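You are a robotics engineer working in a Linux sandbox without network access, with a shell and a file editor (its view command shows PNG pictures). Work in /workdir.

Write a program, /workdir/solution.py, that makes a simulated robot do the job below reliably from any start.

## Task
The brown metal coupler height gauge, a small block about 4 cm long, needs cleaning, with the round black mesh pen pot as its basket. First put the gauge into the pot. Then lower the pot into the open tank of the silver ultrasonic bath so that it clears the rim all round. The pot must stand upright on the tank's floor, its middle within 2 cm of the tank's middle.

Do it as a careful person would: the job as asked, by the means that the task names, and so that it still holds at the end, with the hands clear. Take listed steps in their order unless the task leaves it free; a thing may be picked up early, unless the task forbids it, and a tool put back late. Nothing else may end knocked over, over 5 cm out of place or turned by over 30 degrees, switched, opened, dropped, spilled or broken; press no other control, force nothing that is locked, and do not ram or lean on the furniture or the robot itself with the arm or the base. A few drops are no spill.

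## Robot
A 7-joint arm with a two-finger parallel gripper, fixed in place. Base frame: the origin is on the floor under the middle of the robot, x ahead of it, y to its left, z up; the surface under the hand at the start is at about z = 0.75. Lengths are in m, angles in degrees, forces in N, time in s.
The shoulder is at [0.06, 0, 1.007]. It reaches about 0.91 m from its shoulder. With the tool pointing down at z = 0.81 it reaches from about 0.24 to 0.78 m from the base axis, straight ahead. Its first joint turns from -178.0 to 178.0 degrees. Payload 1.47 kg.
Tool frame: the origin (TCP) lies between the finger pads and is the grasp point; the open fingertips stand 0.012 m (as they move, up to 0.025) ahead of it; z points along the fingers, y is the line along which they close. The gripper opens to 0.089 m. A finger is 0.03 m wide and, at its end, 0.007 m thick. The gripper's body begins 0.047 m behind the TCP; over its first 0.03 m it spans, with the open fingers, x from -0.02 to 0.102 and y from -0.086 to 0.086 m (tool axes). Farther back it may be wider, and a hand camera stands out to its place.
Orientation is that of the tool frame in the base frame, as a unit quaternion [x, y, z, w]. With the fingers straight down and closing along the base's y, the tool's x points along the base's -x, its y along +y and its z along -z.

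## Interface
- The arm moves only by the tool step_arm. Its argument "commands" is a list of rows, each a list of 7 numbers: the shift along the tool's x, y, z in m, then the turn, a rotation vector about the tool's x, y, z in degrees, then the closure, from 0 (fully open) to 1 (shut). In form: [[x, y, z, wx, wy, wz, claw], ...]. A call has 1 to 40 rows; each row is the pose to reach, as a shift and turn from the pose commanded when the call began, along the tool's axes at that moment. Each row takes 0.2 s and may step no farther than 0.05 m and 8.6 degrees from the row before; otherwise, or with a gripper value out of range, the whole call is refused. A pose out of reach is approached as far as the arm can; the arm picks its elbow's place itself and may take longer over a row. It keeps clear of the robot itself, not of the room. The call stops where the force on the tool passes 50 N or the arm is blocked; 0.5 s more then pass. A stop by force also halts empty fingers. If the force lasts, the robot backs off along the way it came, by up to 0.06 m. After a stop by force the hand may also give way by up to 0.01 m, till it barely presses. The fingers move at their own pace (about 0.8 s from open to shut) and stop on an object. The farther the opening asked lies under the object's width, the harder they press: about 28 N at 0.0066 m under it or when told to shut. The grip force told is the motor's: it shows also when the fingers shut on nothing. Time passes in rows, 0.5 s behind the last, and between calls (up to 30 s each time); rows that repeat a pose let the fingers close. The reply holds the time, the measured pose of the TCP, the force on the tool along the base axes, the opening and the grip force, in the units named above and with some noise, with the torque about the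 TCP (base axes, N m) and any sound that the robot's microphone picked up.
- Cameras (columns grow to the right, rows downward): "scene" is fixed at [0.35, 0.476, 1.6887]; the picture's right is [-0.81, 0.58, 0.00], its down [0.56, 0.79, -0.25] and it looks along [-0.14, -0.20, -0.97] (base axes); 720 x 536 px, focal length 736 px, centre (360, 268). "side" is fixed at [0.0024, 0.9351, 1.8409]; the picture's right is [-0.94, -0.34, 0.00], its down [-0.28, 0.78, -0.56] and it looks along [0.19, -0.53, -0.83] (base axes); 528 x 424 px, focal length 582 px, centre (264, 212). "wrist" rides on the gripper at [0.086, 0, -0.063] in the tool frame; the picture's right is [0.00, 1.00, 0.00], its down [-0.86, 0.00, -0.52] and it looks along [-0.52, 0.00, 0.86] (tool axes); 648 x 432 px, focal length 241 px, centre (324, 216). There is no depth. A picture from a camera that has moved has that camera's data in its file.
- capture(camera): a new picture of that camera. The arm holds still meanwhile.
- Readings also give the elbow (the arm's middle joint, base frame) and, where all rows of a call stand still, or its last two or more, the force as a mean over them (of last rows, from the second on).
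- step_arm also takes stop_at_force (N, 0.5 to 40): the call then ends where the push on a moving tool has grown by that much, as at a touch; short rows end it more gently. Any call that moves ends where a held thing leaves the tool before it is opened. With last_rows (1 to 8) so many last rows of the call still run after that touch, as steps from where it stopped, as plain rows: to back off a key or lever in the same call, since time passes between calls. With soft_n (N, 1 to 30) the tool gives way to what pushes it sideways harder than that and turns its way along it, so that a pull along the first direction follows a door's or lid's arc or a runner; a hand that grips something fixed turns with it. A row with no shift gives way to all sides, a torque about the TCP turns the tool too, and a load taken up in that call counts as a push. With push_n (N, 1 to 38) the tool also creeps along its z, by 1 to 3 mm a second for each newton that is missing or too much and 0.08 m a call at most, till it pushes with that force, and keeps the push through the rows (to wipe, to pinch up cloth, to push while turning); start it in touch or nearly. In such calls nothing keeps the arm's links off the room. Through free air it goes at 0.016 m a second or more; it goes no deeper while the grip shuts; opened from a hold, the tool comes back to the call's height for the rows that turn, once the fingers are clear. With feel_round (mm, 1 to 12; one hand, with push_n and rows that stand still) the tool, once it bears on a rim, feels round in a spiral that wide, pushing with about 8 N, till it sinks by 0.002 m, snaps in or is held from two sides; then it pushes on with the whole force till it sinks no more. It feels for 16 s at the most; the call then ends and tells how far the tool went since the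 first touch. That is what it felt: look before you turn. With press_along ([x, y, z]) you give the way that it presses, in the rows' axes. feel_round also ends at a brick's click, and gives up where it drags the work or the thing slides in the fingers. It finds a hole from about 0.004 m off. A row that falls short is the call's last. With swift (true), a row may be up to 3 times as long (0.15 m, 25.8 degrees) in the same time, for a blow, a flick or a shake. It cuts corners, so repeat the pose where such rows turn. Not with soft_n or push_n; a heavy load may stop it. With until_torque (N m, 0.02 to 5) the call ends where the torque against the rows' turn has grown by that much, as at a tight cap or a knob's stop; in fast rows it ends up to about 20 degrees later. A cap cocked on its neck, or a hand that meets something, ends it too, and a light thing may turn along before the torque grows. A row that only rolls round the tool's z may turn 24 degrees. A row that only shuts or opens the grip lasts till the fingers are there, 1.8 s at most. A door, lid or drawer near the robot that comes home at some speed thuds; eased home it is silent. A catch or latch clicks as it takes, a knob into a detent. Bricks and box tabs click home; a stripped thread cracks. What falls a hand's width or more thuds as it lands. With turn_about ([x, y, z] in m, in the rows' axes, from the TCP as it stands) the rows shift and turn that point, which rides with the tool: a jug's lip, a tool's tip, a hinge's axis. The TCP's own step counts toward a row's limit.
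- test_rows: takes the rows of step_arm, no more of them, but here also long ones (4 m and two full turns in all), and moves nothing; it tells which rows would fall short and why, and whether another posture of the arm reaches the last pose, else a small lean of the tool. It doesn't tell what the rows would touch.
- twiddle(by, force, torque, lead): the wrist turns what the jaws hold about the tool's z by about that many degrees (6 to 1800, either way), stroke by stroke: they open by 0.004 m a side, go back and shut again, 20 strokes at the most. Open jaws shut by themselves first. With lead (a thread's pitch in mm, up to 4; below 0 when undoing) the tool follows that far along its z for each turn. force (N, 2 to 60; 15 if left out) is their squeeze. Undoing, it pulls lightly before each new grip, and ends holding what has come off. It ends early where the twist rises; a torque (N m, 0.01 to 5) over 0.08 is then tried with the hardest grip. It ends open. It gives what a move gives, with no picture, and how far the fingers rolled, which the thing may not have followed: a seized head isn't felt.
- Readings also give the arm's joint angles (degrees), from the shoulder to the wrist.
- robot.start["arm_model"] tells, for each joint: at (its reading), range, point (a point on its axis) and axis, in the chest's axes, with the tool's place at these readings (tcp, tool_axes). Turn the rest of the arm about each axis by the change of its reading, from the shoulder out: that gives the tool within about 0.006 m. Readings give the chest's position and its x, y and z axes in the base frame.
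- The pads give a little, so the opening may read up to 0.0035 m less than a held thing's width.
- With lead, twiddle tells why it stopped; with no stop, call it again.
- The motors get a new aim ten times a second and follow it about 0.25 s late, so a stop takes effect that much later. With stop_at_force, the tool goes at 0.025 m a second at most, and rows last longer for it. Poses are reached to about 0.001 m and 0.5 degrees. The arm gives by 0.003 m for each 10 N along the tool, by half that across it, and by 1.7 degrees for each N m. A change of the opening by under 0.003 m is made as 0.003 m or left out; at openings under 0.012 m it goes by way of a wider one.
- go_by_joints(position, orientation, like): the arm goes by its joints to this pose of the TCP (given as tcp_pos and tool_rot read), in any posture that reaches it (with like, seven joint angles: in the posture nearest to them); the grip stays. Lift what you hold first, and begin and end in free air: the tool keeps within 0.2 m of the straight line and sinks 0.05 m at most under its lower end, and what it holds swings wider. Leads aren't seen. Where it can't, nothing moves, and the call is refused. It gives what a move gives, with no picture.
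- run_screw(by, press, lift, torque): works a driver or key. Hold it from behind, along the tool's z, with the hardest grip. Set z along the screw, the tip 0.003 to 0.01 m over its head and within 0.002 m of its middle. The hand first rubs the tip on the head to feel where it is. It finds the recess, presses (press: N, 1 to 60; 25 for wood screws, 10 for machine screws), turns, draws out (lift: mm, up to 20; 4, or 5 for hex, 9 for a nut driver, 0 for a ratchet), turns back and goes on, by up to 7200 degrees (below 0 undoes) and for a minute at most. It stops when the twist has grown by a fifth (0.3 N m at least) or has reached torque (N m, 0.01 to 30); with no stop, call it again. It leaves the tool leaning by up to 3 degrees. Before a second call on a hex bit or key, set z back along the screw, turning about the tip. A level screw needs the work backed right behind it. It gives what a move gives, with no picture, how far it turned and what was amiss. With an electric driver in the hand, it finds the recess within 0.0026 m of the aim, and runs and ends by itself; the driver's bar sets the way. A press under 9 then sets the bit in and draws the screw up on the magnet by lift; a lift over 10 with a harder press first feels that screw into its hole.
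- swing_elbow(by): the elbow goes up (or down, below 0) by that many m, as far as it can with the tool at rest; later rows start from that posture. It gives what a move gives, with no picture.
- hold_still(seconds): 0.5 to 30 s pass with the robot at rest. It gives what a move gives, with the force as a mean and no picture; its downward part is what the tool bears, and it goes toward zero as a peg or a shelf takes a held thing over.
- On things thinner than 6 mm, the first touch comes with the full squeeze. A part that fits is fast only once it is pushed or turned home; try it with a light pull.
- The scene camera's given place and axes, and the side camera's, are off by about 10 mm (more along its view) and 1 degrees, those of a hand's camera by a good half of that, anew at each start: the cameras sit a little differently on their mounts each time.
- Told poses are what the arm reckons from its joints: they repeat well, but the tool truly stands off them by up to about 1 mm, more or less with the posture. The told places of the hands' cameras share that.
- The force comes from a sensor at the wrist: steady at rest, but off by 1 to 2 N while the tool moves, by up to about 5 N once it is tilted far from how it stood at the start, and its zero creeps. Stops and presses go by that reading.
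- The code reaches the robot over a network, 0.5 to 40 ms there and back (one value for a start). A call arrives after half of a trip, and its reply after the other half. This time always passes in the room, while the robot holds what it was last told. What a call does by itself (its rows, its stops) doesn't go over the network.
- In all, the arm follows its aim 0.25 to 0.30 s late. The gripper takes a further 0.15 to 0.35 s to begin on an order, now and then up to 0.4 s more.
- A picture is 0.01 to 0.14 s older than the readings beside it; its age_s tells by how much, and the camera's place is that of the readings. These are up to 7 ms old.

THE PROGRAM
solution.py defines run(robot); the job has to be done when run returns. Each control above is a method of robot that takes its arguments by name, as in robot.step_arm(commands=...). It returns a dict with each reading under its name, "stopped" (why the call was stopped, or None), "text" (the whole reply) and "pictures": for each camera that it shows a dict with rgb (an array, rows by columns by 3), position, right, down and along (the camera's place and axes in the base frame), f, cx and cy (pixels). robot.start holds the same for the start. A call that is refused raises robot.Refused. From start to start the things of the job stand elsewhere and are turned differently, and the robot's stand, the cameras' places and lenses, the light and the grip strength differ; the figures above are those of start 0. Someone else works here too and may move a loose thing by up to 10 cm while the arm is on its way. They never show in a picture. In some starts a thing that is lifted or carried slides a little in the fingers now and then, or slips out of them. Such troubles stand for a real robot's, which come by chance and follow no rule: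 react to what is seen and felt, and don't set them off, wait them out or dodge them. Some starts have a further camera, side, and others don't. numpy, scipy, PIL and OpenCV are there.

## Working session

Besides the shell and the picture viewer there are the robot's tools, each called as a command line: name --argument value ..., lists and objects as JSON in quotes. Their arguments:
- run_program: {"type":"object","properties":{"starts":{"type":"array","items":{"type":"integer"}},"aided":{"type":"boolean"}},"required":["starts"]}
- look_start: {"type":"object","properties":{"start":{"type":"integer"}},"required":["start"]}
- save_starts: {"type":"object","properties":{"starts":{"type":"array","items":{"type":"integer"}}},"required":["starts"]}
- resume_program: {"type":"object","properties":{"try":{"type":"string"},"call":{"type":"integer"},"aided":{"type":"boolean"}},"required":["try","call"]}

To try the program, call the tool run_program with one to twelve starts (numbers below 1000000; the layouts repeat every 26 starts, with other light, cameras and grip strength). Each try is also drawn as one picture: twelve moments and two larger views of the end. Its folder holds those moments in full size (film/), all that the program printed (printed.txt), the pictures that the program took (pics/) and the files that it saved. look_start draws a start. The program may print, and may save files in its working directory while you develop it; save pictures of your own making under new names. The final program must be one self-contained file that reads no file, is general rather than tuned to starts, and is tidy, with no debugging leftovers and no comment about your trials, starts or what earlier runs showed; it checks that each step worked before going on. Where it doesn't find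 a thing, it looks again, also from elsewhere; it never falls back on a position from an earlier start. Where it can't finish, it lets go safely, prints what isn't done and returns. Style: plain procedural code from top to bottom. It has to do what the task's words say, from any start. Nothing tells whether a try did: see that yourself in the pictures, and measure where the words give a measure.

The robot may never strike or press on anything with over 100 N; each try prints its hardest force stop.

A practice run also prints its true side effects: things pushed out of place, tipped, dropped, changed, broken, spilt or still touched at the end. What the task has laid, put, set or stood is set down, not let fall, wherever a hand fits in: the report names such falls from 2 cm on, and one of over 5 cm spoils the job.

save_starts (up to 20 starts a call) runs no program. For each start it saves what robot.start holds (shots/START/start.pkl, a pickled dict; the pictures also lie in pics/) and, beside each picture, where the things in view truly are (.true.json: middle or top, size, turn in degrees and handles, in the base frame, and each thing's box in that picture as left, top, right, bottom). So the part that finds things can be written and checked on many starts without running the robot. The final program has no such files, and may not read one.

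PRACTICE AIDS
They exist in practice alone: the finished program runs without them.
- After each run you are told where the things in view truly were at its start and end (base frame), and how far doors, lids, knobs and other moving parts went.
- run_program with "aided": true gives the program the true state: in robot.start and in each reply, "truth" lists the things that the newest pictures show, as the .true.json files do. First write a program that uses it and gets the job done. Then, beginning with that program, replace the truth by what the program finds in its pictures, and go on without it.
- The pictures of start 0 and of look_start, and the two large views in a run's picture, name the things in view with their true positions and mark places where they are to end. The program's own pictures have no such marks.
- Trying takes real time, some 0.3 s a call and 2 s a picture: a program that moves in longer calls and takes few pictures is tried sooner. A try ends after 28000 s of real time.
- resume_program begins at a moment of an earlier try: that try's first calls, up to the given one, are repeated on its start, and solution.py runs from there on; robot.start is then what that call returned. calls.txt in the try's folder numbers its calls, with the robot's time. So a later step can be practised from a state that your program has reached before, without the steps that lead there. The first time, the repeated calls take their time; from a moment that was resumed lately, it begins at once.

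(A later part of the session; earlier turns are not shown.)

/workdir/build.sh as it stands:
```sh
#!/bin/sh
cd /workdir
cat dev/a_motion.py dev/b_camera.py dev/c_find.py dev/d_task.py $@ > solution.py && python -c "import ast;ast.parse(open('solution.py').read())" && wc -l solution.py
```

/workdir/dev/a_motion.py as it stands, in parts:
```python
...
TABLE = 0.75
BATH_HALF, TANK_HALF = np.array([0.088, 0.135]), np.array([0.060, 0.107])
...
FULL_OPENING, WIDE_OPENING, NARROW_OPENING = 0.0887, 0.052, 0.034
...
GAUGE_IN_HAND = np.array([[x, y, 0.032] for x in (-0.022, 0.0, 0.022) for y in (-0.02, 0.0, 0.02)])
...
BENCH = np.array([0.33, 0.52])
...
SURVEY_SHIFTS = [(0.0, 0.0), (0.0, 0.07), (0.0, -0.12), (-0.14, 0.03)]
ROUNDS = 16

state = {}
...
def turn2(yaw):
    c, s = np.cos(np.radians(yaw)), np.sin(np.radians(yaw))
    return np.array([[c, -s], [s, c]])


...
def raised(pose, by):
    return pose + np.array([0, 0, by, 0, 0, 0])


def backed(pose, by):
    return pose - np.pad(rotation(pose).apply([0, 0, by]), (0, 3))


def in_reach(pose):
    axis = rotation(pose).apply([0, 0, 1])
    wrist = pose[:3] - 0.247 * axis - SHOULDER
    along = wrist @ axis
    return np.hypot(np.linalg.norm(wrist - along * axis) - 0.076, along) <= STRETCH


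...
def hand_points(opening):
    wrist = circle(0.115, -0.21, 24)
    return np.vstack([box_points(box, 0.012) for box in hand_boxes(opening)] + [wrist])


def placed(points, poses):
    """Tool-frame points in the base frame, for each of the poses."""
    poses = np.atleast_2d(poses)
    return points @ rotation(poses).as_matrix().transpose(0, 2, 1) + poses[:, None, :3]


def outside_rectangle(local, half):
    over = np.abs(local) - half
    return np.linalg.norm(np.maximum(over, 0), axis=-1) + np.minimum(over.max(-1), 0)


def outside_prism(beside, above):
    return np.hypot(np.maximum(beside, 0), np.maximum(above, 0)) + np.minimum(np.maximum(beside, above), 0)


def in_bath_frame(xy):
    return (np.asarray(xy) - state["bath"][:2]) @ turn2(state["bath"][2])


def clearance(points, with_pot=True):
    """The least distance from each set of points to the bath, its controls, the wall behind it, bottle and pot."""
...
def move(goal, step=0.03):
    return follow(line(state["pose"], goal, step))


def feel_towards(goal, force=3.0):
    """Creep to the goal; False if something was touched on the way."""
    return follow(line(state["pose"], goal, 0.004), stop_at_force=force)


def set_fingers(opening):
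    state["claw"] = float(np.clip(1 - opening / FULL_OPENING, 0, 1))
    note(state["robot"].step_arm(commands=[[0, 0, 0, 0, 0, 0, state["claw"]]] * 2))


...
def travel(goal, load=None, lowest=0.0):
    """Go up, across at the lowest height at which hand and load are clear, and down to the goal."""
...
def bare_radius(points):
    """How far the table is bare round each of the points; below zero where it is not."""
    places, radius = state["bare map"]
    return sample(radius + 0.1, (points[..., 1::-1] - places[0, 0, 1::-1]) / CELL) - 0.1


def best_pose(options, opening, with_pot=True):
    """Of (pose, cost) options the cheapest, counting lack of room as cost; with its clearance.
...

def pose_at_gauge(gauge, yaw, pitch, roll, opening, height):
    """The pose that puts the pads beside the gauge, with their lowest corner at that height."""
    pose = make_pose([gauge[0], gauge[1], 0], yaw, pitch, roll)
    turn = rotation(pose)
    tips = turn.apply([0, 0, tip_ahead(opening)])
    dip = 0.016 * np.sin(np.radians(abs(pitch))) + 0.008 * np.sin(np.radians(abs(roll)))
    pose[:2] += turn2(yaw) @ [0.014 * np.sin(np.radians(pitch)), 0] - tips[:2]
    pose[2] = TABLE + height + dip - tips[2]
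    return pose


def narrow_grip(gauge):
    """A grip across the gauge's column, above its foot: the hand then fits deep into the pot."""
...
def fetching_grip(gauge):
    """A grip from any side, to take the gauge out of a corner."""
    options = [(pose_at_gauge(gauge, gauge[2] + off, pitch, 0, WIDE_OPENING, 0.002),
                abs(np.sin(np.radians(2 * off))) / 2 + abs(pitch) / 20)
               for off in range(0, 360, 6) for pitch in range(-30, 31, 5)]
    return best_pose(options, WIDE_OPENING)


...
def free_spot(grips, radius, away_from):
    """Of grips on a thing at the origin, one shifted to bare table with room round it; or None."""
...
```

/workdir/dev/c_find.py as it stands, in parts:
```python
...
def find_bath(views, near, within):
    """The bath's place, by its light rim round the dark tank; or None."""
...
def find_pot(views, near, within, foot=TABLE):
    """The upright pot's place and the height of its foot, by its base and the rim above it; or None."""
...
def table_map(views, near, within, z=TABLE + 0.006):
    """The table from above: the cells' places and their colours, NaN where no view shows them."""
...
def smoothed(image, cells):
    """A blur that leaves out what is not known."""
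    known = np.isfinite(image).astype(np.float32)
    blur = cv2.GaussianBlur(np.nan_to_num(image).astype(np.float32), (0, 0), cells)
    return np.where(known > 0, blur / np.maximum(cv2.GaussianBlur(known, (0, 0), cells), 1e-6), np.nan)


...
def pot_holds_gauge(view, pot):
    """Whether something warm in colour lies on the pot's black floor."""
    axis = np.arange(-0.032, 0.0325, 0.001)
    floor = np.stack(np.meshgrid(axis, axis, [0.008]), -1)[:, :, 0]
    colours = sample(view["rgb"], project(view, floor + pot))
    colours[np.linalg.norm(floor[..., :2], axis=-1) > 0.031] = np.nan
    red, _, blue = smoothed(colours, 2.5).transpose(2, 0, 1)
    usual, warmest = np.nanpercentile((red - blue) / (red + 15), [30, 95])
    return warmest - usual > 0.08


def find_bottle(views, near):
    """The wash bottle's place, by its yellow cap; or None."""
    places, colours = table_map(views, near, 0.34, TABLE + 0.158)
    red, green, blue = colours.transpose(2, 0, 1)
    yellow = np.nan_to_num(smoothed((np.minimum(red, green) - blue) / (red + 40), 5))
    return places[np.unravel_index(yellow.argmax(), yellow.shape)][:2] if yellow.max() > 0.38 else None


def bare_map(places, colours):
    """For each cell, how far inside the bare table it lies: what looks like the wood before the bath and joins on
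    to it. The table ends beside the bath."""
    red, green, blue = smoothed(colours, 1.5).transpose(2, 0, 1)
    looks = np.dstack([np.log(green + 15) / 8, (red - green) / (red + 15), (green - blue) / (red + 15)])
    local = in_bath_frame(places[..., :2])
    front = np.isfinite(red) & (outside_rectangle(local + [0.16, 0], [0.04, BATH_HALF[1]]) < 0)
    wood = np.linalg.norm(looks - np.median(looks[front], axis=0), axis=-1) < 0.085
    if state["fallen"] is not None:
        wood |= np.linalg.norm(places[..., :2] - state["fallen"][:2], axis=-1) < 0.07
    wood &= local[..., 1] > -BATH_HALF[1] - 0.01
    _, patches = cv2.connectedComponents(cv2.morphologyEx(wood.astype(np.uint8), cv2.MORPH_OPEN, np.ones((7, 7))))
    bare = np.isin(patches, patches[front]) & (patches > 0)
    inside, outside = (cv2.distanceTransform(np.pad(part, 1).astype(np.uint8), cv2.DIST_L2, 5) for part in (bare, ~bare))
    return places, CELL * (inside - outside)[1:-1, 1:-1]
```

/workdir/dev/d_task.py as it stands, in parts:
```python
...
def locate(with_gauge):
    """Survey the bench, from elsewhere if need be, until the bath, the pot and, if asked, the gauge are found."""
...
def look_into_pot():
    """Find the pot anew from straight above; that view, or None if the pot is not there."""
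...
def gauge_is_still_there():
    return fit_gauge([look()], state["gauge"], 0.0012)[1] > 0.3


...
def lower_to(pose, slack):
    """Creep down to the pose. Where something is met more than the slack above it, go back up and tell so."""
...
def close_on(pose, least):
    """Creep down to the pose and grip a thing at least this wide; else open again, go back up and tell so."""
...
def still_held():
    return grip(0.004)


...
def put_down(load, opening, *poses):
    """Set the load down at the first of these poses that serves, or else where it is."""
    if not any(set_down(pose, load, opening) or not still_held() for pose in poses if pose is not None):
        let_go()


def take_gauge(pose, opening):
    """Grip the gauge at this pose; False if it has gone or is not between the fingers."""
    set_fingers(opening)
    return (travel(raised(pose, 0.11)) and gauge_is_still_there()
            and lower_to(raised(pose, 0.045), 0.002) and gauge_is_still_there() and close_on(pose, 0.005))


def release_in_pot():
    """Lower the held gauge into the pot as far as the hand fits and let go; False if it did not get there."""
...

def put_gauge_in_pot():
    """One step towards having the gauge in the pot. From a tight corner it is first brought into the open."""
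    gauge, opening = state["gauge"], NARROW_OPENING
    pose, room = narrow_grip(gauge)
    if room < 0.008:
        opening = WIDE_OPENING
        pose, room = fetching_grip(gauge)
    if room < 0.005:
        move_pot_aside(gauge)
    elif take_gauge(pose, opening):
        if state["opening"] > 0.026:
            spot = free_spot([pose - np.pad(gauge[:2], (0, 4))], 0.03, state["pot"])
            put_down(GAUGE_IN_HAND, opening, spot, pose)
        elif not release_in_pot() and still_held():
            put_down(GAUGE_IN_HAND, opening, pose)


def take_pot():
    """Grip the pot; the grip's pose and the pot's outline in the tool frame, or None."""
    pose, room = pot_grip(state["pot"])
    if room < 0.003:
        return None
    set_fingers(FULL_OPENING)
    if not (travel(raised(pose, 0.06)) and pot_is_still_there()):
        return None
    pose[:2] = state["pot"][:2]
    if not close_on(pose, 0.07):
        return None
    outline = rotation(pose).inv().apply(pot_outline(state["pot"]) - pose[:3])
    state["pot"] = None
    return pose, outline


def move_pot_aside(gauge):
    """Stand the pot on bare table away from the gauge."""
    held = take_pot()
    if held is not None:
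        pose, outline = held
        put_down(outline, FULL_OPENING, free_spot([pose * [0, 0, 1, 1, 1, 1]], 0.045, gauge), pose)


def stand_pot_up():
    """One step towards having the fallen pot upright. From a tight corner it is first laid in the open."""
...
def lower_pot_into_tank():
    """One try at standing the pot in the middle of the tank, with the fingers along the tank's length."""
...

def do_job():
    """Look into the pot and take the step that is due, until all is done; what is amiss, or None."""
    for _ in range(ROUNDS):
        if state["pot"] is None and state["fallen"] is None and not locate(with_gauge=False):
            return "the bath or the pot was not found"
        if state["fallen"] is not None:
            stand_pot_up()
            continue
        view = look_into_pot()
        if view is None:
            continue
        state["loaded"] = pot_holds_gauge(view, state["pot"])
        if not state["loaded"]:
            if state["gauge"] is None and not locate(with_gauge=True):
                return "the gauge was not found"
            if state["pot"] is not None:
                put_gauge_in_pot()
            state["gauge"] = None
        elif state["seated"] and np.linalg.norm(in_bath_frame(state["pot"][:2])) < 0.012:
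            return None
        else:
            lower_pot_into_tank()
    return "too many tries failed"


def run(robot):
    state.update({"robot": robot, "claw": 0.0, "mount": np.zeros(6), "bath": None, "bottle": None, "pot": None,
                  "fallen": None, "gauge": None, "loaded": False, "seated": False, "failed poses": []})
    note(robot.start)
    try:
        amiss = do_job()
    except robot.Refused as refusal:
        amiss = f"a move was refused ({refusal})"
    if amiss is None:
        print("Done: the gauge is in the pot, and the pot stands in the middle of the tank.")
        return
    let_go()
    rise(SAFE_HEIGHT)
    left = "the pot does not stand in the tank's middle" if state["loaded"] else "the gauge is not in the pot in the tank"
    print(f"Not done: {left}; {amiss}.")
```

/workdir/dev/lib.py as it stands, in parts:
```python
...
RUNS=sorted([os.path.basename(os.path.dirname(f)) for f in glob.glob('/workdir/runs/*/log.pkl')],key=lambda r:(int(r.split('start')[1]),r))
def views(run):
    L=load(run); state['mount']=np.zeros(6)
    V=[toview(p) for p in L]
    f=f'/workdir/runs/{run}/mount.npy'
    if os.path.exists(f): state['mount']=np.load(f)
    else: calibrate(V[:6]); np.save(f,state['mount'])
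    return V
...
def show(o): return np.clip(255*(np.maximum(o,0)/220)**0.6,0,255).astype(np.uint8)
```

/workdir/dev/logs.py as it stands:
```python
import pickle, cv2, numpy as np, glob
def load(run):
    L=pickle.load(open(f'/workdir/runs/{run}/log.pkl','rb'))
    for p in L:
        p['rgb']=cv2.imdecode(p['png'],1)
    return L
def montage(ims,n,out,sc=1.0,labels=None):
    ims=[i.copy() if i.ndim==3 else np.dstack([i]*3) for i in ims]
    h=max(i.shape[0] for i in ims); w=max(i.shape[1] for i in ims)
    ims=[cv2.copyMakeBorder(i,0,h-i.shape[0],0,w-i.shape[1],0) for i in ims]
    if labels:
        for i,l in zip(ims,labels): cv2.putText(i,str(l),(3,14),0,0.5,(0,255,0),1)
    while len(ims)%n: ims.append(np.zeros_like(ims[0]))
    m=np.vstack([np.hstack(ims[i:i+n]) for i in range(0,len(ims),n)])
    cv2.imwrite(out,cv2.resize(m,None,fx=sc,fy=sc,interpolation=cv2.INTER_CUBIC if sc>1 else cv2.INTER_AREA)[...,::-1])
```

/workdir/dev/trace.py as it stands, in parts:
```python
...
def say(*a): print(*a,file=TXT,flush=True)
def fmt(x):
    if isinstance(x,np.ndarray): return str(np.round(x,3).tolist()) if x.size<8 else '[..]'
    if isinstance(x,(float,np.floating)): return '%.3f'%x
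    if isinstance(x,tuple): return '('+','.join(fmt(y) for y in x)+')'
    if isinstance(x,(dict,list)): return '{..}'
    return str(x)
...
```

```bash
cd /workdir && python - <<'E'
p='dev/c_find.py'; s=open(p).read()
s=s.replace('''Whether something warm in colour lies''','''Whether something light and warm in colour lies''')
s=s.replace('''    red, _, blue = smoothed(colours, 2.5).transpose(2, 0, 1)
    usual, warmest = np.nanpercentile((red - blue) / (red + 15), [30, 95])
    return warmest - usual > 0.08
''','''    red, green, blue = smoothed(colours, 1.5).transpose(2, 0, 1)
    usual, most = np.nanpercentile(red + green - blue, [30, 98])
    return most - usual > 0.42 * (usual + 15)
''')
open(p,'w').write(s)
p='dev/d_task.py'; s=open(p).read()
i=s.index('def do_job'); j=s.index('def run(')
s=s[:i]+'''def do_job():
    """Look into the pot and take the step that is due, until all is done; what is amiss, or None.
    A gauge that was in the pot and shows neither there nor on the table still lies in the pot's shade."""
    for _ in range(ROUNDS):
        if state["pot"] is None and state["fallen"] is None and not locate(with_gauge=False):
            return "the bath or the pot was not found"
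        if state["fallen"] is not None:
            stand_pot_up()
            continue
        view = look_into_pot()
        if view is None:
            continue
        if state["seated"] and np.linalg.norm(in_bath_frame(state["pot"][:2])) < 0.012:
            return None
        if pot_holds_gauge(view, state["pot"]):
            state.update(loaded=True, gauge=None)
        elif state["gauge"] is None and not locate(with_gauge=not state["loaded"]):
            return "the gauge was not found"
        if state["pot"] is None:
            continue
        if state["gauge"] is None:
            lower_pot_into_tank()
        else:
            put_gauge_in_pot()
    return "too many tries failed"


'''+s[j:]
old=s[s.index('def put_gauge_in_pot'):s.index('def take_pot')]
new='''def put_gauge_in_pot():
    """One step towards having the gauge in the pot. From a tight corner it is first brought into the open."""
    gauge, opening = state["gauge"], NARROW_OPENING
    pose, room = narrow_grip(gauge)
    if room < 0.008:
        opening = WIDE_OPENING
        pose, room = fetching_grip(gauge)
    if room < 0.005:
        move_pot_aside(gauge)
    elif take_gauge(pose, opening):
        too_wide = state["opening"] > 0.026
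        state["loaded"] = not too_wide and release_in_pot()
        if not state["loaded"] and still_held():
            put_down(GAUGE_IN_HAND, opening, free_spot([pose - np.pad(gauge[:2], (0, 4))], 0.03, state["pot"]), pose)
    state["gauge"] = None


'''
s=s.replace(old,new)
open(p,'w').write(s)
p='dev/a_motion.py'; s=open(p).read()
s=s.replace('ROUNDS = 16','ROUNDS = 30')
open(p,'w').write(s)
E
cat > dev/full.py <<'E'

def grip(least):
    set_fingers(0)
    say('grip True full',state['opening'],state['F'])
    return state["opening"] >= least
E
./build.sh dev/trace.py dev/full.py
```

```text
1029 solution.py
```

run_program --starts '[47,37,39,50]' --aided true

```text
start 47: the program ran to its end; ended at 216 s after 101 calls; force stops 0; side effects: none; picture: runs/024_start47/film.png
truly, at the start (base frame, m): brown height gauge middle [0.3, 0.693, 0.756], turned -169.0 degrees; pen pot middle [0.326, 0.423, 0.799], turned 170.0 degrees; bath top [0.497, 0.515, 0.81], turned -90.0 degrees
truly, at the end (base frame, m): brown height gauge middle [0.513, 0.52, 0.82], turned 121.0 degrees; pen pot middle [0.496, 0.515, 0.859], turned -160.0 degrees; bath top [0.497, 0.515, 0.81], turned -90.0 degrees; ultrasonic bath middle [0.497, 0.515, 0.84], turned -90.0 degrees; ultrasonic bath timer knob middle [0.401, 0.481, 0.782], turned to 0.0 degrees (shut 0.0, open 270.0); ultrasonic bath power button middle [0.407, 0.42, 0.776], slid to -0.0 (shut 0.0, open 0.002); ultrasonic bath plug middle [0.677, 0.64, 0.86], turned -90.0 degrees; wash bottle middle [0.529, 0.705, 0.855], turned 180.0 degrees; ultrasonic bath cord middle [0.639, 0.634, 0.774]; throttle plug middle [0.677, 0.75, 0.86], turned -90.0 degrees; flat wagon middle [0.21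, 0.47, 0.772], turned -90.0 degrees; goods van middle [0.21, 0.62, 0.787], turned -90.0 degrees; throttle cord middle [0.475, 0.791, 0.761]
truly, parts that move: ultrasonic bath timer knob turns from 0 (shut) to 270 (open) degrees: 0 at the start, 0 to 0 on the way, 0 at the end; ultrasonic bath power button slides from 0 (shut) to 2 (open) mm: -0 at the start, -0 to -0 on the way, -0 at the end; throttle power key slides from 0 (shut) to 2 (open) mm: -0 at the start, -0 to -0 on the way, -0 at the end; direction slider slides from 0 (shut) to 18 (open) mm: 18 at the start, 18 to 18 on the way, 18 at the end; label printer power button slides from 0 (shut) to 2 (open) mm: -0 at the start, -0 to -0 on the way, -0 at the end; speed knob turns from 0 (shut) to 270 (open) degrees: 0 at the start, 0 to 0 on the way, 0 at the end; flat wagon axle turns from 0 (shut) to 360 (open) degrees: -0 at the start, -0 to -0 on the way, -0 at the end; open wagon axle turns from 0 (shut) to 360 (open) degrees: -0 at the start, -0 to -0 on the way, -0 at the end
slip at [0.303, 0.691, 0.852, -168.042, -0.897, 6.362] ['put_gauge_in_pot']
slip at [0.311, 0.696, 0.869, -157.041, 11.261, 4.512] ['put_gauge_in_pot']
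Done: the gauge is in the pot, and the pot stands in the middle of the tank.

start 37: the program ran to its end; ended at 149 s after 72 calls; force stops 0; side effects: none; picture: runs/024_start37/film.png
truly, at the start (base frame, m): brown height gauge middle [0.242, 0.633, 0.756], turned -4.0 degrees; pen pot middle [0.254, 0.555, 0.799], turned -164.0 degrees; bath top [0.472, 0.405, 0.81], turned -102.0 degrees; wheelset middle [0.084, 0.465, 0.768], turned -59.0 degrees; wheelset middle [0.094, 0.524, 0.768], turned -102.0 degrees; wheelset middle [0.086, 0.542, 0.768], turned -86.0 degrees; flat wagon middle [0.16, 0.42, 0.772], turned -90.0 degrees; goods van middle [0.16, 0.57, 0.787], turned -90.0 degrees; track rubber middle [-0.13, 0.46, 0.76], turned -75.0 degrees; open wagon middle [0.01, 0.68, 0.785], turned -90.0 degrees; direction slider middle [0.101, 0.76, 0.815], slid to 0.018 (shut 0.0, open 0.018); throttle power key middle [0.141, 0.77, 0.81], slid to -0.0 (shut 0.0, open 0.002)
truly, at the end (base frame, m): brown height gauge middle [0.467, 0.407, 0.82], turned -22.0 degrees; pen pot middle [0.472, 0.406, 0.859], turned -168.0 degrees; bath top [0.472, 0.405, 0.81], turned -102.0 degrees; ultrasonic bath middle [0.472, 0.405, 0.84], turned -102.0 degrees; ultrasonic bath timer knob middle [0.371, 0.393, 0.782], turned to 0.0 degrees (shut 0.0, open 270.0); ultrasonic bath plug middle [0.627, 0.59, 0.86], turned -90.0 degrees; ultrasonic bath cord middle [0.607, 0.539, 0.779]; wash bottle middle [0.479, 0.655, 0.855], turned 180.0 degrees; throttle plug middle [0.627, 0.7, 0.86], turned -90.0 degrees; flat wagon middle [0.16, 0.42, 0.772], turned -90.0 degrees
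truly, parts that move: direction slider slides from 0 (shut) to 18 (open) mm: 18 at the start, 18 to 18 on the way, 18 at the end; throttle power key slides from 0 (shut) to 2 (open) mm: -0 at the start, -0 to -0 on the way, -0 at the end; ultrasonic bath timer knob turns from 0 (shut) to 270 (open) degrees: 0 at the start, 0 to 0 on the way, 0 at the end; ultrasonic bath power button slides from 0 (shut) to 2 (open) mm: -0 at the start, -0 to -0 on the way, -0 at the end; label printer power button slides from 0 (shut) to 2 (open) mm: -0 at the start, -0 to -0 on the way, -0 at the end; speed knob turns from 0 (shut) to 270 (open) degrees: 0 at the start, 0 to 0 on the way, 0 at the end; open wagon axle turns from 0 (shut) to 360 (open) degrees: -0 at the start, -0 to -0 on the way, -0 at the end; flat wagon axle turns from 0 (shut) to 360 (open) degrees: -0 at the start, -0 to -0 on the way, -0 at the end
Done: the gauge is in the pot, and the pot stands in the middle of the tank.

start 39: the program ran to its end; ended at 147 s after 71 calls; force stops 0; side effects: none; picture: runs/024_start39/film.png
truly, at the start (base frame, m): brown height gauge middle [0.248, 0.553, 0.756], turned -109.0 degrees; pen pot middle [0.255, 0.371, 0.799], turned -7.0 degrees; bath top [0.447, 0.465, 0.81], turned -90.0 degrees; flat wagon middle [0.16, 0.42, 0.772], turned -90.0 degrees; wheelset middle [0.084, 0.465, 0.768], turned -59.0 degrees; goods van middle [0.16, 0.57, 0.787], turned -90.0 degrees; wheelset middle [0.094, 0.524, 0.768], turned -102.0 degrees; wheelset middle [0.086, 0.542, 0.768], turned -86.0 degrees; ultrasonic bath timer knob middle [0.351, 0.431, 0.782], turned to 0.0 degrees (shut 0.0, open 270.0); ultrasonic bath power button middle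 [0.357, 0.371, 0.776], slid to -0.0 (shut 0.0, open 0.002); ultrasonic bath middle [0.447, 0.465, 0.84], turned -90.0 degrees; open wagon middle [0.01, 0.68, 0.785], turned -90.0 degrees; track rubber middle [-0.13, 0.46, 0.76], turned -75.0 degrees
truly, at the end (base frame, m): brown height gauge middle [0.449, 0.464, 0.82], turned 0.0 degrees; pen pot middle [0.45, 0.465, 0.859], turned 105.0 degrees; bath top [0.447, 0.465, 0.81], turned -90.0 degrees; ultrasonic bath middle [0.447, 0.465, 0.84], turned -90.0 degrees; ultrasonic bath timer knob middle [0.351, 0.431, 0.782], turned to 0.0 degrees (shut 0.0, open 270.0); ultrasonic bath power button middle [0.357, 0.371, 0.776], slid to -0.0 (shut 0.0, open 0.002); ultrasonic bath plug middle [0.627, 0.59, 0.86], turned -90.0 degrees; wash bottle middle [0.479, 0.655, 0.855], turned 180.0 degrees; ultrasonic bath cord middle [0.589, 0.584, 0.774]; flat wagon middle [0.16, 0.42, 0.772], turned -90.0 degrees; goods van middle [0.16, 0.57, 0.787], turned -90.0 degrees; throttle cord middle [0.424, 0.741, 0.761]
truly, parts that move: ultrasonic bath timer knob turns from 0 (shut) to 270 (open) degrees: 0 at the start, 0 to 0 on the way, 0 at the end; ultrasonic bath power button slides from 0 (shut) to 2 (open) mm: -0 at the start, -0 to -0 on the way, -0 at the end; label printer power button slides from 0 (shut) to 2 (open) mm: -0 at the start, -0 to -0 on the way, -0 at the end; throttle power key slides from 0 (shut) to 2 (open) mm: -0 at the start, -0 to -0 on the way, -0 at the end; direction slider slides from 0 (shut) to 18 (open) mm: 18 at the start, 18 to 18 on the way, 18 at the end; open wagon axle turns from 0 (shut) to 360 (open) degrees: -0 at the start, -0 to -0 on the way, -0 at the end
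slip at [0.25, 0.556, 0.85, -109.124, -0.013, 0.413] ['put_gauge_in_pot']
Done: the gauge is in the pot, and the pot stands in the middle of the tank.

start 50: the program ran to its end; ended at 96 s after 44 calls; force stops 0; side effects: none; picture: runs/024_start50/film.png
truly, at the start (base frame, m): brown height gauge middle [0.344, 0.626, 0.756], turned -30.0 degrees; pen pot middle [0.342, 0.51, 0.799], turned -18.0 degrees; bath top [0.497, 0.515, 0.81], turned -90.0 degrees; ultrasonic bath middle [0.497, 0.515, 0.84], turned -90.0 degrees; ultrasonic bath timer knob middle [0.401, 0.481, 0.782], turned to 0.0 degrees (shut 0.0, open 270.0); flat wagon middle [0.21, 0.47, 0.772], turned -90.0 degrees
truly, at the end (base frame, m): brown height gauge middle [0.491, 0.509, 0.82], turned 32.0 degrees; pen pot middle [0.497, 0.515, 0.859], turned 15.0 degrees; bath top [0.497, 0.515, 0.81], turned -90.0 degrees; ultrasonic bath middle [0.497, 0.515, 0.84], turned -90.0 degrees; ultrasonic bath timer knob middle [0.401, 0.481, 0.782], turned to 0.0 degrees (shut 0.0, open 270.0); ultrasonic bath plug middle [0.677, 0.64, 0.86], turned -90.0 degrees; wash bottle middle [0.529, 0.705, 0.855], turned 180.0 degrees; ultrasonic bath cord middle [0.639, 0.634, 0.774]; flat wagon middle [0.21, 0.47, 0.772], turned -90.0 degrees; goods van middle [0.21, 0.62, 0.787], turned -90.0 degrees; throttle cord middle [0.475, 0.791, 0.761]
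truly, parts that move: ultrasonic bath timer knob turns from 0 (shut) to 270 (open) degrees: 0 at the start, 0 to 0 on the way, 0 at the end; ultrasonic bath power button slides from 0 (shut) to 2 (open) mm: -0 at the start, -0 to -0 on the way, -0 at the end; throttle power key slides from 0 (shut) to 2 (open) mm: -0 at the start, -0 to -0 on the way, -0 at the end; direction slider slides from 0 (shut) to 18 (open) mm: 18 at the start, 18 to 18 on the way, 18 at the end; label printer power button slides from 0 (shut) to 2 (open) mm: -0 at the start, -0 to -0 on the way, -0 at the end; speed knob turns from 0 (shut) to 270 (open) degrees: 0 at the start, 0 to 0 on the way, 0 at the end
Done: the gauge is in the pot, and the pot stands in the middle of the tank.
```

```bash
cd /workdir && ./build.sh dev/trace.py && cat > dev/t_s.py <<'E'
exec(open('/workdir/dev/lib.py').read())
V=views('023_start49'); S=V[:6]
state.update({'bath':find_bath(S,BENCH,.3),'pot':None,'fallen':None,'failed poses':[]}); state['bottle']=find_bottle(S,BENCH)
state['pot']=find_pot(S,BENCH,.3); pl,co=table_map(S,BENCH,.3); state['bare map']=bare_map(pl,co); state['pot']=None
xs=[0.225,0.29,0.315,0.325,0.335,0.345,0.37,0.40,0.43]
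print('      ',xs)
for y in (0.34,0.37,0.40,0.43,0.47,0.52,0.57,0.60,0.62,0.65,0.70,0.74):
    row=[]
    for x in xs:
        if clearance(np.array([[[x,y,0.755]]]))[0]<0.011: row.append('   --   '); continue
        r=[fetching_grip(np.array([x,y,yaw]))[1] for yaw in (0,90)]
        row.append('%3d/%3d '%(r[0]*1000,r[1]*1000))
    print(y,''.join(row))
E
time python dev/t_s.py
```

```text
1024 solution.py
       [0.225, 0.29, 0.315, 0.325, 0.335, 0.345, 0.37, 0.4, 0.43]
0.34  19/ 19  19/ 19  16/ 16   9/  9   4/  4  -1/ -1    --      --      --   
0.37  19/ 19  15/ 15  15/ 15  10/ 10   1/  1    --      --   -13/-13 -11/-11 
0.4  19/ 19  16/ 16   8/  8  -1/ -1  -8/ -8 -10/-10    --   -12/-12 -10/-10 
0.43  19/ 19  16/ 16  11/ 11  10/ 10    --      --      --   -10/-10 -10/-10 
0.47  29/ 29  19/ 19   9/  9   3/  3  -6/ -6  -9/ -9    --   -10/-10 -10/-10 
0.52  19/ 19  16/ 16  12/ 12  11/ 11   2/  2  -7/ -7    --   -10/-10 -10/-10 
0.57  21/ 21  20/ 20  12/ 12  11/ 11   1/  1  -7/ -7    --      --      --   
0.6  29/ 29  20/ 20  12/ 12  10/ 10   9/  9   7/  7    --      --      --   
0.62  29/ 29  15/ 15  16/ 16  15/ 15  17/ 17   9/  9 -11/-11 -14/-14    --   
0.65  26/ 26  21/ 21  16/ 16  12/ 12  16/ 16  14/ 14   3/  3 -10/-10    --   
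0.7  19/ 19  30/ 30  19/ 19  18/ 18  17/ 17  17/ 17  15/ 15  -1/ -1 -28/-28 
0.74  18/ 18  15/ 15  11/ 11  16/ 16  17/ 17  17/ 17  16/ 16  -4/ -4 -28/-28 
real	0m38.940s
user	0m38.493s
sys	0m0.476s
```

```bash
cd /workdir && cat > dev/t_mv.py <<'E'
exec(open('/workdir/dev/lib.py').read())
import re
for run in RUNS:
    if run[:3] not in ('010','011','013','020','023','024'): continue
    L=pickle.load(open(f'/workdir/runs/{run}/log.pkl','rb')); seen=[]; P=[]
    T=L[-1]['truth']
    if 'bath' not in T: continue
    b=T['bath']; state['bath']=np.array([*b['top'][:2],b['yaw']+90])
    for p in L:
        g=p['truth'].get('brown height gauge'); q=p['truth'].get('pen pot')
        if g and q and g['centre'][2]<0.7585 and np.linalg.norm(np.subtract(g['centre'],q['centre'])[:2])>0.04:
            c=np.array(g['centre'][:2])
            if not seen or np.linalg.norm(c-seen[-1])>0.015: seen.append(c)
        if q and abs(q['centre'][2]-0.799)<0.002:
            c=np.array(q['centre'][:2])
            if not P or np.linalg.norm(c-P[-1])>0.015: P.append(c)
    slips=open(f'/workdir/runs/{run}/trace.txt').read().count('left the tool; the commanded')
    if len(seen)>1 or len(P)>1: print(run[:3],run[9:],'slips',slips,'g',[(int(1000*outside_rectangle(in_bath_frame(c),BATH_HALF)),int(1000*np.linalg.norm(c-seen[max(i-1,0)]))) for i,c in enumerate(seen)],'p',[int(1000*np.linalg.norm(c-P[i])) for i,c in enumerate(P[1:])])
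E
python dev/t_mv.py
```

```text
Traceback (most recent call last):
  File "/workdir/dev/t_mv.py", line 17, in <module>
    slips=open(f'/workdir/runs/{run}/trace.txt').read().count('left the tool; the commanded')
          ~~~~^^^^^^^^^^^^^^^^^^^^^^^^^^^^^^^^^^
FileNotFoundError: [Errno 2] No such file or directory: '/workdir/runs/010_start0/trace.txt'
```

```bash
cd /workdir && sed -i "s|slips=open(.*|slips=open(glob.glob(f'/workdir/runs/{run}/[tp]r*.txt')[-1]).read().count('left the tool') if run[:3]<'013' else open(f'/workdir/runs/{run}/trace.txt').read().count('STOP stopped in row')-1|" dev/t_mv.py && python dev/t_mv.py
```

```text
011 4 slips 0 g [(168, 0)] p [20]
010 11 slips 1 g [(188, 0), (172, 42)] p []
011 16 slips 0 g [(96, 0), (140, 68), (153, 20)] p []
011 17 slips 0 g [(102, 0)] p [66]
013 20 slips 0 g [(125, 0), (109, 63)] p []
011 22 slips 0 g [(114, 0)] p [16]
010 23 slips 0 g [(40, 0), (61, 60)] p []
013 26 slips 2 g [(70, 0), (108, 51), (46, 66), (34, 17), (113, 92)] p []
013 27 slips 0 g [(51, 0), (106, 60)] p []
013 28 slips 0 g [(57, 0), (109, 61)] p []
013 34 slips 1 g [(93, 0), (42, 70)] p []
024 37 slips 1 g [(188, 0)] p [74]
020 39 slips 3 g [(111, 0)] p [16, 23]
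023 40 slips 1 g [(94, 0), (86, 101)] p []
023 43 slips 1 g [(102, 0)] p [61]
023 44 slips 1 g [(130, 0)] p [72, 21]
023 47 slips 6 g [(117, 0), (35, 84), (54, 30), (74, 140), (73, 24)] p []
024 47 slips 2 g [(117, 0), (144, 41)] p []
023 49 slips 9 g [(40, 0), (112, 82)] p [206, 17, 74]
023 50 slips 3 g [(65, 0), (66, 57)] p [93]
```

```bash
cd /workdir && python - <<'E'
p='dev/a_motion.py'; s=open(p).read()
s=s.replace('''def pose_at_gauge(gauge, yaw, pitch, roll, opening, height):
    """The pose that puts the pads beside the gauge, with their lowest corner at that height."""''','''def pose_at_gauge(gauge, yaw, pitch, roll, opening, height, past=0.014):
    """The pose that puts the pads beside the gauge, with their lowest corner at that height.
    The farther past it the tips of pitched fingers go, the more of the pads bears on it."""''')
s=s.replace("[0.014 * np.sin(np.radians(pitch)), 0]","[past * np.sin(np.radians(pitch)), 0]")
s=s.replace('''    options = [(pose_at_gauge(gauge, gauge[2] + off, pitch, 0, WIDE_OPENING, 0.002),
                abs(np.sin(np.radians(2 * off))) / 2 + abs(pitch) / 20)
               for off in range(0, 360, 6) for pitch in range(-30, 31, 5)]
''','''    slants = [(pitch, 0.014) for pitch in range(-30, 31, 5)] + [(-50, 0.011), (-56, 0.007), (-62, 0.003)]
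    options = [(pose_at_gauge(gauge, gauge[2] + off, pitch, 0, WIDE_OPENING, 0.002, past),
                abs(np.sin(np.radians(2 * off))) / 2 + abs(pitch) / 20)
               for off in range(0, 360, 6) for pitch, past in slants]
''')
open(p,'w').write(s)
E
sed -i "s|r=\[fetching_grip(np.array(\[x,y,yaw\]))\[1\] for yaw in (0,90)\]|q,r=fetching_grip(np.array([x,y,0]))|; s|row.append('%3d/%3d '%(r\[0\]\*1000,r\[1\]\*1000))|row.append('%3d/%3d '%(r*1000,(q[4:]@turn2(q[3]))[0]))|; s|xs=\[0.225,0.29,|xs=[|" dev/t_s.py && python dev/t_s.py
```

```text
       [0.315, 0.325, 0.335, 0.345, 0.37, 0.4, 0.43]
0.34  16/ 20   9/ 20   4/ 24   0/-50    --      --      --   
0.37  15/ 20  10/ 20   7/-56    --      --   -13/  0 -11/-10 
0.4   8/ 15   3/-56  -4/-55 -10/-14    --   -12/  0 -10/  5 
0.43  11/ 15  10/ 20    --      --      --   -10/  5 -10/  0 
0.47   9/ 15   3/ 20  -1/-56  -9/-14    --   -10/  5 -10/  0 
0.52  12/ 15  11/ 20   2/ 25  -2/-56    --   -10/-20 -10/  0 
0.57  12/ 15  11/ 20   8/-56  -1/-56    --      --      --   
0.6  12/ 15  10/ 20   9/ 25   7/ 30    --      --      --   
0.62  16/ 15  15/ 20  17/ 25   9/ 25 -11/-15 -14/ -5    --   
0.65  16/  0  12/  0  16/ 10  14/ 15   7/-50   1/-56    --   
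0.7  19/-10  18/-10  17/-10  17/-10  15/-15   5/-55 -18/-61 
0.74  11/-20  16/-20  17/-20  17/-20  16/-25  11/-50   5/-56 
```

```bash
cd /workdir && head -4 dev/t_s.py > dev/t_s2.py && cat >> dev/t_s2.py <<'E'
print(state['bath'])
H=hand_points(WIDE_OPENING)
for y in (0.47,0.52,0.57):
  for yaw,pitch,past in ((180,-50,.011),(180,-56,.007),(180,-62,.003),(180,-56,0),(0,25,0.014),(0,30,0.0),(0,25,-0.01)):
    pose=pose_at_gauge([0.345,y],yaw,pitch,0,WIDE_OPENING,0.002,past); P=placed(H,pose)[0]
    c=clearance(P[:,None]); beside=np.maximum(0.06-np.linalg.norm(P[:,:2]-pose[:2],axis=-1),bare_radius(P)); o=outside_prism(beside,P[:,2]-TABLE-0.058)
    print(y,pitch,past,in_reach(pose),'clear %.3f'%c.min(),H[c.argmin()],'clutter %.3f'%o.min(),H[o.argmin()],P[o.argmin()])
E
python dev/t_s2.py
```

```text
[ 0.4455  0.4655 -0.25  ]
0.47 -50 0.011 True clear -0.011 [0.0053 0.04   0.0123] clutter -0.019 [-0.056 -0.018 -0.083] [0.2368 0.488  0.789 ]
0.47 -56 0.007 True clear -0.011 [0.016  0.04   0.0123] clutter -0.030 [-0.056 -0.006 -0.083] [0.2322 0.476  0.7777]
0.47 -62 0.003 True clear -0.009 [0.0053 0.033  0.0223] clutter -0.034 [-0.115  0.    -0.21 ] [0.0885 0.47   0.7736]
0.47 -56 0 True clear -0.008 [0.016  0.033  0.0223] clutter -0.030 [-0.056 -0.006 -0.083] [0.2264 0.476  0.7777]
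0.47 25 0.014 True clear -0.012 [-0.0053 -0.04    0.0123] clutter -0.014 [ 0.101 -0.015 -0.064] [0.2229 0.455  0.7943]
0.47 30 0.0 True clear -0.011 [-0.016  -0.04    0.0123] clutter -0.024 [ 0.101 -0.005 -0.064] [0.2144 0.465  0.7842]
0.47 25 -0.01 True clear -0.012 [-0.016  -0.04    0.0123] clutter -0.014 [ 0.101 -0.015 -0.064] [0.2128 0.455  0.7943]
0.52 -50 0.011 True clear -0.006 [0.016  0.033  0.0223] clutter -0.014 [-0.028  0.052 -0.047] [0.2823 0.468  0.7874]
0.52 -56 0.007 True clear -0.002 [0.016  0.033  0.0223] clutter -0.021 [-0.028  0.052 -0.058] [0.2686 0.468  0.787 ]
0.52 -62 0.003 True clear 0.002 [0.016  0.033  0.0223] clutter -0.034 [-0.115  0.    -0.21 ] [0.0885 0.52   0.7736]
0.52 -56 0 True clear 0.004 [0.016  0.033  0.0223] clutter -0.021 [-0.028  0.052 -0.058] [0.2628 0.468  0.787 ]
0.52 25 0.014 True clear -0.008 [-0.016  -0.033   0.0223] clutter -0.006 [ 0.083 -0.015 -0.064] [0.2392 0.505  0.8019]
0.52 30 0.0 True clear -0.001 [-0.016  -0.033   0.0223] clutter -0.012 [ 0.11  -0.015 -0.076] [0.2006 0.505  0.7901]
0.52 25 -0.01 True clear 0.002 [-0.016  -0.033   0.0223] clutter -0.007 [ 0.11  -0.015 -0.076] [0.1995 0.505  0.8014]
0.57 -50 0.011 True clear -0.006 [0.016  0.033  0.0223] clutter 0.005 [-0.008   0.0742 -0.0625] [0.2834 0.4958 0.8126]
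0.57 -56 0.007 True clear -0.002 [0.016  0.033  0.0223] clutter -0.008 [-0.115  0.    -0.21 ] [0.0939 0.57   0.7998]
0.57 -62 0.003 True clear 0.003 [0.016  0.033  0.0223] clutter -0.034 [-0.115  0.    -0.21 ] [0.0885 0.57   0.7736]
0.57 -56 0 True clear 0.004 [0.016  0.033  0.0223] clutter -0.009 [-0.056  0.018 -0.113] [0.2015 0.552  0.7945]
0.57 25 0.014 True clear -0.008 [-0.016  -0.033   0.0223] clutter 0.001 [ 0.11  -0.015 -0.084] [0.2063 0.555  0.8086]
0.57 30 0.0 True clear -0.001 [-0.016  -0.033   0.0223] clutter -0.011 [ 0.11  -0.015 -0.084] [0.1966 0.555  0.7971]
0.57 25 -0.01 True clear 0.003 [-0.016  -0.033   0.0223] clutter -0.007 [ 0.11  -0.015 -0.076] [0.1995 0.555  0.8014]
```

```bash
cd /workdir && python - <<'E'
p='dev/a_motion.py'; s=open(p).read()
s=s.replace("[(-50, 0.011), (-56, 0.007), (-62, 0.003)]","[(-50, 0.011), (-55, 0.006), (-58, 0.001)]")
open(p,'w').write(s)
p='dev/d_task.py'; s=open(p).read()
s=s.replace('''    return (travel(raised(pose, 0.11)) and gauge_is_still_there()
            and lower_to(raised(pose, 0.045), 0.002) and gauge_is_still_there() and close_on(pose, 0.005))
''','''    above = raised(backed(pose, 0.02), 0.025)
    return (travel(raised(above, 0.065)) and gauge_is_still_there()
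            and lower_to(above, 0.002) and gauge_is_still_there() and close_on(pose, 0.005))
''')
s=s.replace('''    if room < 0.005:
        move_pot_aside(gauge)
    elif take_gauge(pose, opening):''','''    if room < 0.005 and np.linalg.norm(state["pot"][:2] - gauge[:2]) < 0.15:
        move_pot_aside(gauge)
    elif room > -0.002 and take_gauge(pose, opening):''')
open(p,'w').write(s)
E
cat > dev/p_wall.py <<'E'

_job=do_job
def do_job():
    # prelude: put the gauge close to the bath's wall
    locate(True); look_into_pot(); g=state['gauge']
    gap,ly={0:(0.020,0.06),1:(0.015,0.09),2:(0.024,0.0)}[int(round(g[2]))%3]
    def at(place,yaw): return pose_at_gauge(place,yaw,-55,0,WIDE_OPENING,0.002,0.004)
    pose,room=best_pose([(at(g,g[2]+o),0) for o in range(0,360,90)],WIDE_OPENING)
    say('PRE',fmt(pose),room)
    if room>0.003 and take_gauge(pose,WIDE_OPENING):
        b=state['bath']; to=at(b[:2]+turn2(b[2])@[-0.088-gap,ly],b[2]+180)
        if travel(raised(backed(to,0.03),0.02),GAUGE_IN_HAND,0.88):
            feel_towards(raised(to,0.001)); set_fingers(WIDE_OPENING); move(raised(backed(to,0.03),0.05),0.01)
    print('prelude gap',gap,'room',room); say('PRELUDE OVER'); state.update(gauge=None,pot=None)
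    return _job()
E
./build.sh dev/trace.py dev/p_wall.py
```

```text
1042 solution.py
```

run_program --starts '[14,51,29]' --aided true

```text
start 14: the program ran to its end; ended at 304 s after 138 calls; force stops 0; side effects: pen pot tipped; pen pot was dropped, not set down; pen pot was let fall 13 cm into its place; picture: runs/025_start14/film.png
truly, at the start (base frame, m): brown height gauge middle [0.265, 0.559, 0.756], turned 114.0 degrees; pen pot middle [0.253, 0.376, 0.799], turned -168.0 degrees; bath top [0.447, 0.465, 0.81], turned -90.0 degrees; track rubber middle [-0.13, 0.46, 0.76], turned -75.0 degrees; wheelset middle [0.084, 0.465, 0.768], turned -59.0 degrees; wheelset middle [0.086, 0.542, 0.768], turned -86.0 degrees; wheelset middle [0.094, 0.524, 0.768], turned -102.0 degrees; open wagon middle [0.01, 0.68, 0.785], turned -90.0 degrees; flat wagon middle [0.16, 0.42, 0.772], turned -90.0 degrees; goods van middle [0.16, 0.57, 0.787], turned -90.0 degrees; direction slider middle [0.101, 0.76, 0.815], slid to 0.018 (shut 0.0, open 0.018)
truly, at the end (base frame, m): brown height gauge middle [0.448, 0.449, 0.82], turned -155.0 degrees; pen pot middle [0.451, 0.45, 0.849], turned 94.0 degrees; bath top [0.447, 0.465, 0.81], turned -90.0 degrees; ultrasonic bath middle [0.447, 0.465, 0.84], turned -90.0 degrees; ultrasonic bath timer knob middle [0.351, 0.431, 0.782], turned to 0.0 degrees (shut 0.0, open 270.0); ultrasonic bath power button middle [0.357, 0.37, 0.776], slid to -0.0 (shut 0.0, open 0.002); ultrasonic bath plug middle [0.627, 0.59, 0.86], turned -90.0 degrees; wash bottle middle [0.479, 0.655, 0.855], turned 180.0 degrees; ultrasonic bath cord middle [0.589, 0.584, 0.774]; flat wagon middle [0.16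, 0.42, 0.772], turned -90.0 degrees; goods van middle [0.16, 0.57, 0.787], turned -90.0 degrees
truly, parts that move: direction slider slides from 0 (shut) to 18 (open) mm: 18 at the start, 18 to 18 on the way, 18 at the end; ultrasonic bath timer knob turns from 0 (shut) to 270 (open) degrees: 0 at the start, 0 to 0 on the way, 0 at the end; ultrasonic bath power button slides from 0 (shut) to 2 (open) mm: -0 at the start, -0 to -0 on the way, -0 at the end; label printer power button slides from 0 (shut) to 2 (open) mm: -0 at the start, -0 to -0 on the way, -0 at the end; throttle power key slides from 0 (shut) to 2 (open) mm: -0 at the start, -0 to -0 on the way, -0 at the end; goods van axle turns from 0 (shut) to 360 (open) degrees: -0 at the start, -0 to -0 on the way, -0 at the end; flat wagon axle turns from 0 (shut) to 360 (open) degrees: -0 at the start, -0 to -0 on the way, -0 at the end; open wagon axle turns from 0 (shut) to 360 (open) degrees: -0 at the start, -0 to -0 on the way, -0 at the end
prelude gap 0.015 room -0.006364589975549423
slip at [0.384, 0.437, 1.045, -87.407, -0.083, 0.079] ['lower_pot_into_tank']
Not done: the pot does not stand in the tank's middle; the bath or the pot was not found.

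start 51: the program ran to its end; ended at 180 s after 86 calls; force stops 0; side effects: none; picture: runs/025_start51/film.png
truly, at the start (base frame, m): brown height gauge middle [0.333, 0.58, 0.756], turned -155.0 degrees; pen pot middle [0.304, 0.367, 0.799], turned -163.0 degrees; bath top [0.497, 0.465, 0.81], turned -90.0 degrees; ultrasonic bath power button middle [0.407, 0.37, 0.776], slid to -0.0 (shut 0.0, open 0.002); ultrasonic bath timer knob middle [0.401, 0.431, 0.782], turned to 0.0 degrees (shut 0.0, open 270.0); ultrasonic bath middle [0.497, 0.465, 0.84], turned -90.0 degrees; flat wagon middle [0.21, 0.42, 0.772], turned -90.0 degrees
truly, at the end (base frame, m): brown height gauge middle [0.489, 0.466, 0.82], turned -7.0 degrees; pen pot middle [0.493, 0.465, 0.859], turned -33.0 degrees; bath top [0.497, 0.465, 0.81], turned -90.0 degrees; ultrasonic bath middle [0.497, 0.465, 0.84], turned -90.0 degrees; ultrasonic bath timer knob middle [0.401, 0.431, 0.782], turned to 0.0 degrees (shut 0.0, open 270.0); ultrasonic bath power button middle [0.407, 0.37, 0.776], slid to -0.0 (shut 0.0, open 0.002); ultrasonic bath plug middle [0.677, 0.59, 0.86], turned -90.0 degrees; wash bottle middle [0.529, 0.655, 0.855], turned 180.0 degrees; ultrasonic bath cord middle [0.639, 0.584, 0.774]; throttle plug middle [0.677, 0.7, 0.86], turned -90.0 degrees; flat wagon middle [0.21, 0.42, 0.772], turned -90.0 degrees; goods van middle [0.21, 0.57, 0.787], turned -90.0 degrees; throttle cord middle [0.475, 0.741, 0.761]
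truly, parts that move: ultrasonic bath power button slides from 0 (shut) to 2 (open) mm: -0 at the start, -0 to -0 on the way, -0 at the end; ultrasonic bath timer knob turns from 0 (shut) to 270 (open) degrees: 0 at the start, 0 to 0 on the way, 0 at the end; throttle power key slides from 0 (shut) to 2 (open) mm: -0 at the start, -0 to -0 on the way, -0 at the end; direction slider slides from 0 (shut) to 18 (open) mm: 18 at the start, 18 to 18 on the way, 18 at the end; label printer power button slides from 0 (shut) to 2 (open) mm: -0 at the start, -0 to -0 on the way, -0 at the end; speed knob turns from 0 (shut) to 270 (open) degrees: 0 at the start, 0 to 0 on the way, 0 at the end; flat wagon axle turns from 0 (shut) to 360 (open) degrees: -0 at the start, -0 to -0 on the way, -0 at the end; flat wagon axle turns from 0 (shut) to 360 (open) degrees: -0 at the start, -0 to -0 on the way, -0 at the end
prelude gap 0.024 room -0.006364589975549423
Done: the gauge is in the pot, and the pot stands in the middle of the tank.

start 29: the program ran to its end; ended at 132 s after 63 calls; force stops 0; side effects: none; picture: runs/025_start29/film.png
truly, at the start (base frame, m): brown height gauge middle [0.318, 0.625, 0.756], turned -78.0 degrees; pen pot middle [0.319, 0.437, 0.799], turned -141.0 degrees; bath top [0.497, 0.515, 0.81], turned -90.0 degrees; flat wagon middle [0.21, 0.47, 0.772], turned -90.0 degrees; ultrasonic bath power button middle [0.407, 0.421, 0.776], slid to -0.0 (shut 0.0, open 0.002)
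truly, at the end (base frame, m): brown height gauge middle [0.496, 0.519, 0.82], turned -14.0 degrees; pen pot middle [0.496, 0.517, 0.859], turned -92.0 degrees; bath top [0.497, 0.515, 0.81], turned -90.0 degrees; ultrasonic bath middle [0.497, 0.515, 0.84], turned -90.0 degrees; ultrasonic bath timer knob middle [0.401, 0.481, 0.782], turned to 0.0 degrees (shut 0.0, open 270.0); ultrasonic bath power button middle [0.407, 0.421, 0.776], slid to -0.0 (shut 0.0, open 0.002); ultrasonic bath plug middle [0.677, 0.64, 0.86], turned -90.0 degrees; wash bottle middle [0.529, 0.705, 0.855], turned 180.0 degrees; ultrasonic bath cord middle [0.639, 0.634, 0.774]; throttle plug middle [0.677, 0.75, 0.86], turned -90.0 degrees; flat wagon middle [0.21, 0.47, 0.772], turned -90.0 degrees; goods van middle [0.21, 0.62, 0.787], turned -90.0 degrees; throttle cord middle [0.474, 0.791, 0.761]
truly, parts that move: ultrasonic bath power button slides from 0 (shut) to 2 (open) mm: -0 at the start, -0 to -0 on the way, -0 at the end; ultrasonic bath timer knob turns from 0 (shut) to 270 (open) degrees: 0 at the start, 0 to 0 on the way, 0 at the end; throttle power key slides from 0 (shut) to 2 (open) mm: -0 at the start, -0 to -0 on the way, -0 at the end; direction slider slides from 0 (shut) to 18 (open) mm: 18 at the start, 18 to 18 on the way, 18 at the end; label printer power button slides from 0 (shut) to 2 (open) mm: -0 at the start, -0 to -0 on the way, -0 at the end
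prelude gap 0.015 room -0.006364589975549423
Done: the gauge is in the pot, and the pot stands in the middle of the tank.
```

```bash
cd /workdir && grep -E "grip True|STOP|pot_grip|truth" runs/025_start14/trace.txt | cut -c1-200 | sed -n 6,14p; grep -E "grip True|STOP|pot_grip|find_gauge" runs/025_start51/trace.txt | cut -c1-140; cat > dev/t_k.py <<'E'
exec(open('/workdir/dev/lib.py').read())
V=[v for v in views('025_start14') if v['tag']=='look_into_pot']
montage([show(v['rgb']) for v in V[-2:]],2,'m.png')
E
python dev/t_k.py
```

```text
      truth g [0.254, 0.378, 0.87] 110.0 0 p [0.253, 0.376, 0.799] 0
      truth g [0.257, 0.374, 0.76] 108.0 0 p [0.253, 0.376, 0.799] 0
    pot_grip ([0.254, 0.376, 0.835, -270.0, 0.0, 0.0],0.018) | t102 [0.238, 0.441, 0.944, -255.081, 3.805, -14.664] 0.018 F 0.0 j [91, -21, -4, 147] 
      truth g [0.257, 0.374, 0.76] 108.0 0 p [0.253, 0.376, 0.799] 0
      grip True | t114 [0.254, 0.377, 0.835, -269.838, -0.0, 0.162] 0.0779 F 11.3 j [85, -22, 2, 151] 
      truth g [0.445, 0.462, 0.966] 21.0 0 p [0.446, 0.465, 1.004] 0
   STOP stopped in row 4: the force on the tool changed by as much as was asked; the commanded pose now lies [0.446, 0.465, 0.918, 0.115, 0.115, 0.0] [-0.2, -0.1, 0.2]
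   STOP stopped in row 2: the force on the tool changed by as much as was asked; the commanded pose now lies [0.446, 0.465, 0.918, 0.115, 0.115, 0.0] [-0.5, -0.1, 0.8]
  grip True | t137 [0.446, 0.465, 0.955, 0.115, -0.115, 0.344] 0.0772 F 11.4 j [62, -16, 8, -135] 
  find_gauge [0.333, 0.583, -157.0] | t19 [0.27, 0.44, 1.1, -169.445, 0.207, 0.249] 0.0336 F 0.0 j [73, -9, 0, 54] 
  find_gauge [0.333, 0.582, -157.0] | t59 [0.27, 0.44, 1.1, -169.559, 0.342, 0.031] 0.0336 F 0.1 j [53, 12, -1, 54] 
  find_gauge [0.293, 0.618, -168.0] | t108 [0.27, 0.441, 1.1, -169.445, 0.218, 0.135] 0.0336 F 0.0 j [52, 13, -1, 54] 
      grip True | t131 [0.293, 0.618, 0.78, -167.712, -0.342, -0.037] 0.0109 F 9.3 j [63, 10, -8, 61] 
    pot_grip ([0.304, 0.366, 0.835, -130.25, 0.0, 0.0],0.021) | t146 [0.257, 0.32, 0.944, -135.196, 10.284, 10.329] 0.0178 F 0.1 j [46, 14, 
      grip True | t158 [0.302, 0.366, 0.835, -130.202, -0.304, 0.111] 0.0801 F 8.9 j [43, 13, -2, 8] 
   STOP stopped in row 10: the force on the tool changed by as much as was asked; the commanded pose now lie [0.495, 0.466, 0.895, 0.344, -0
```

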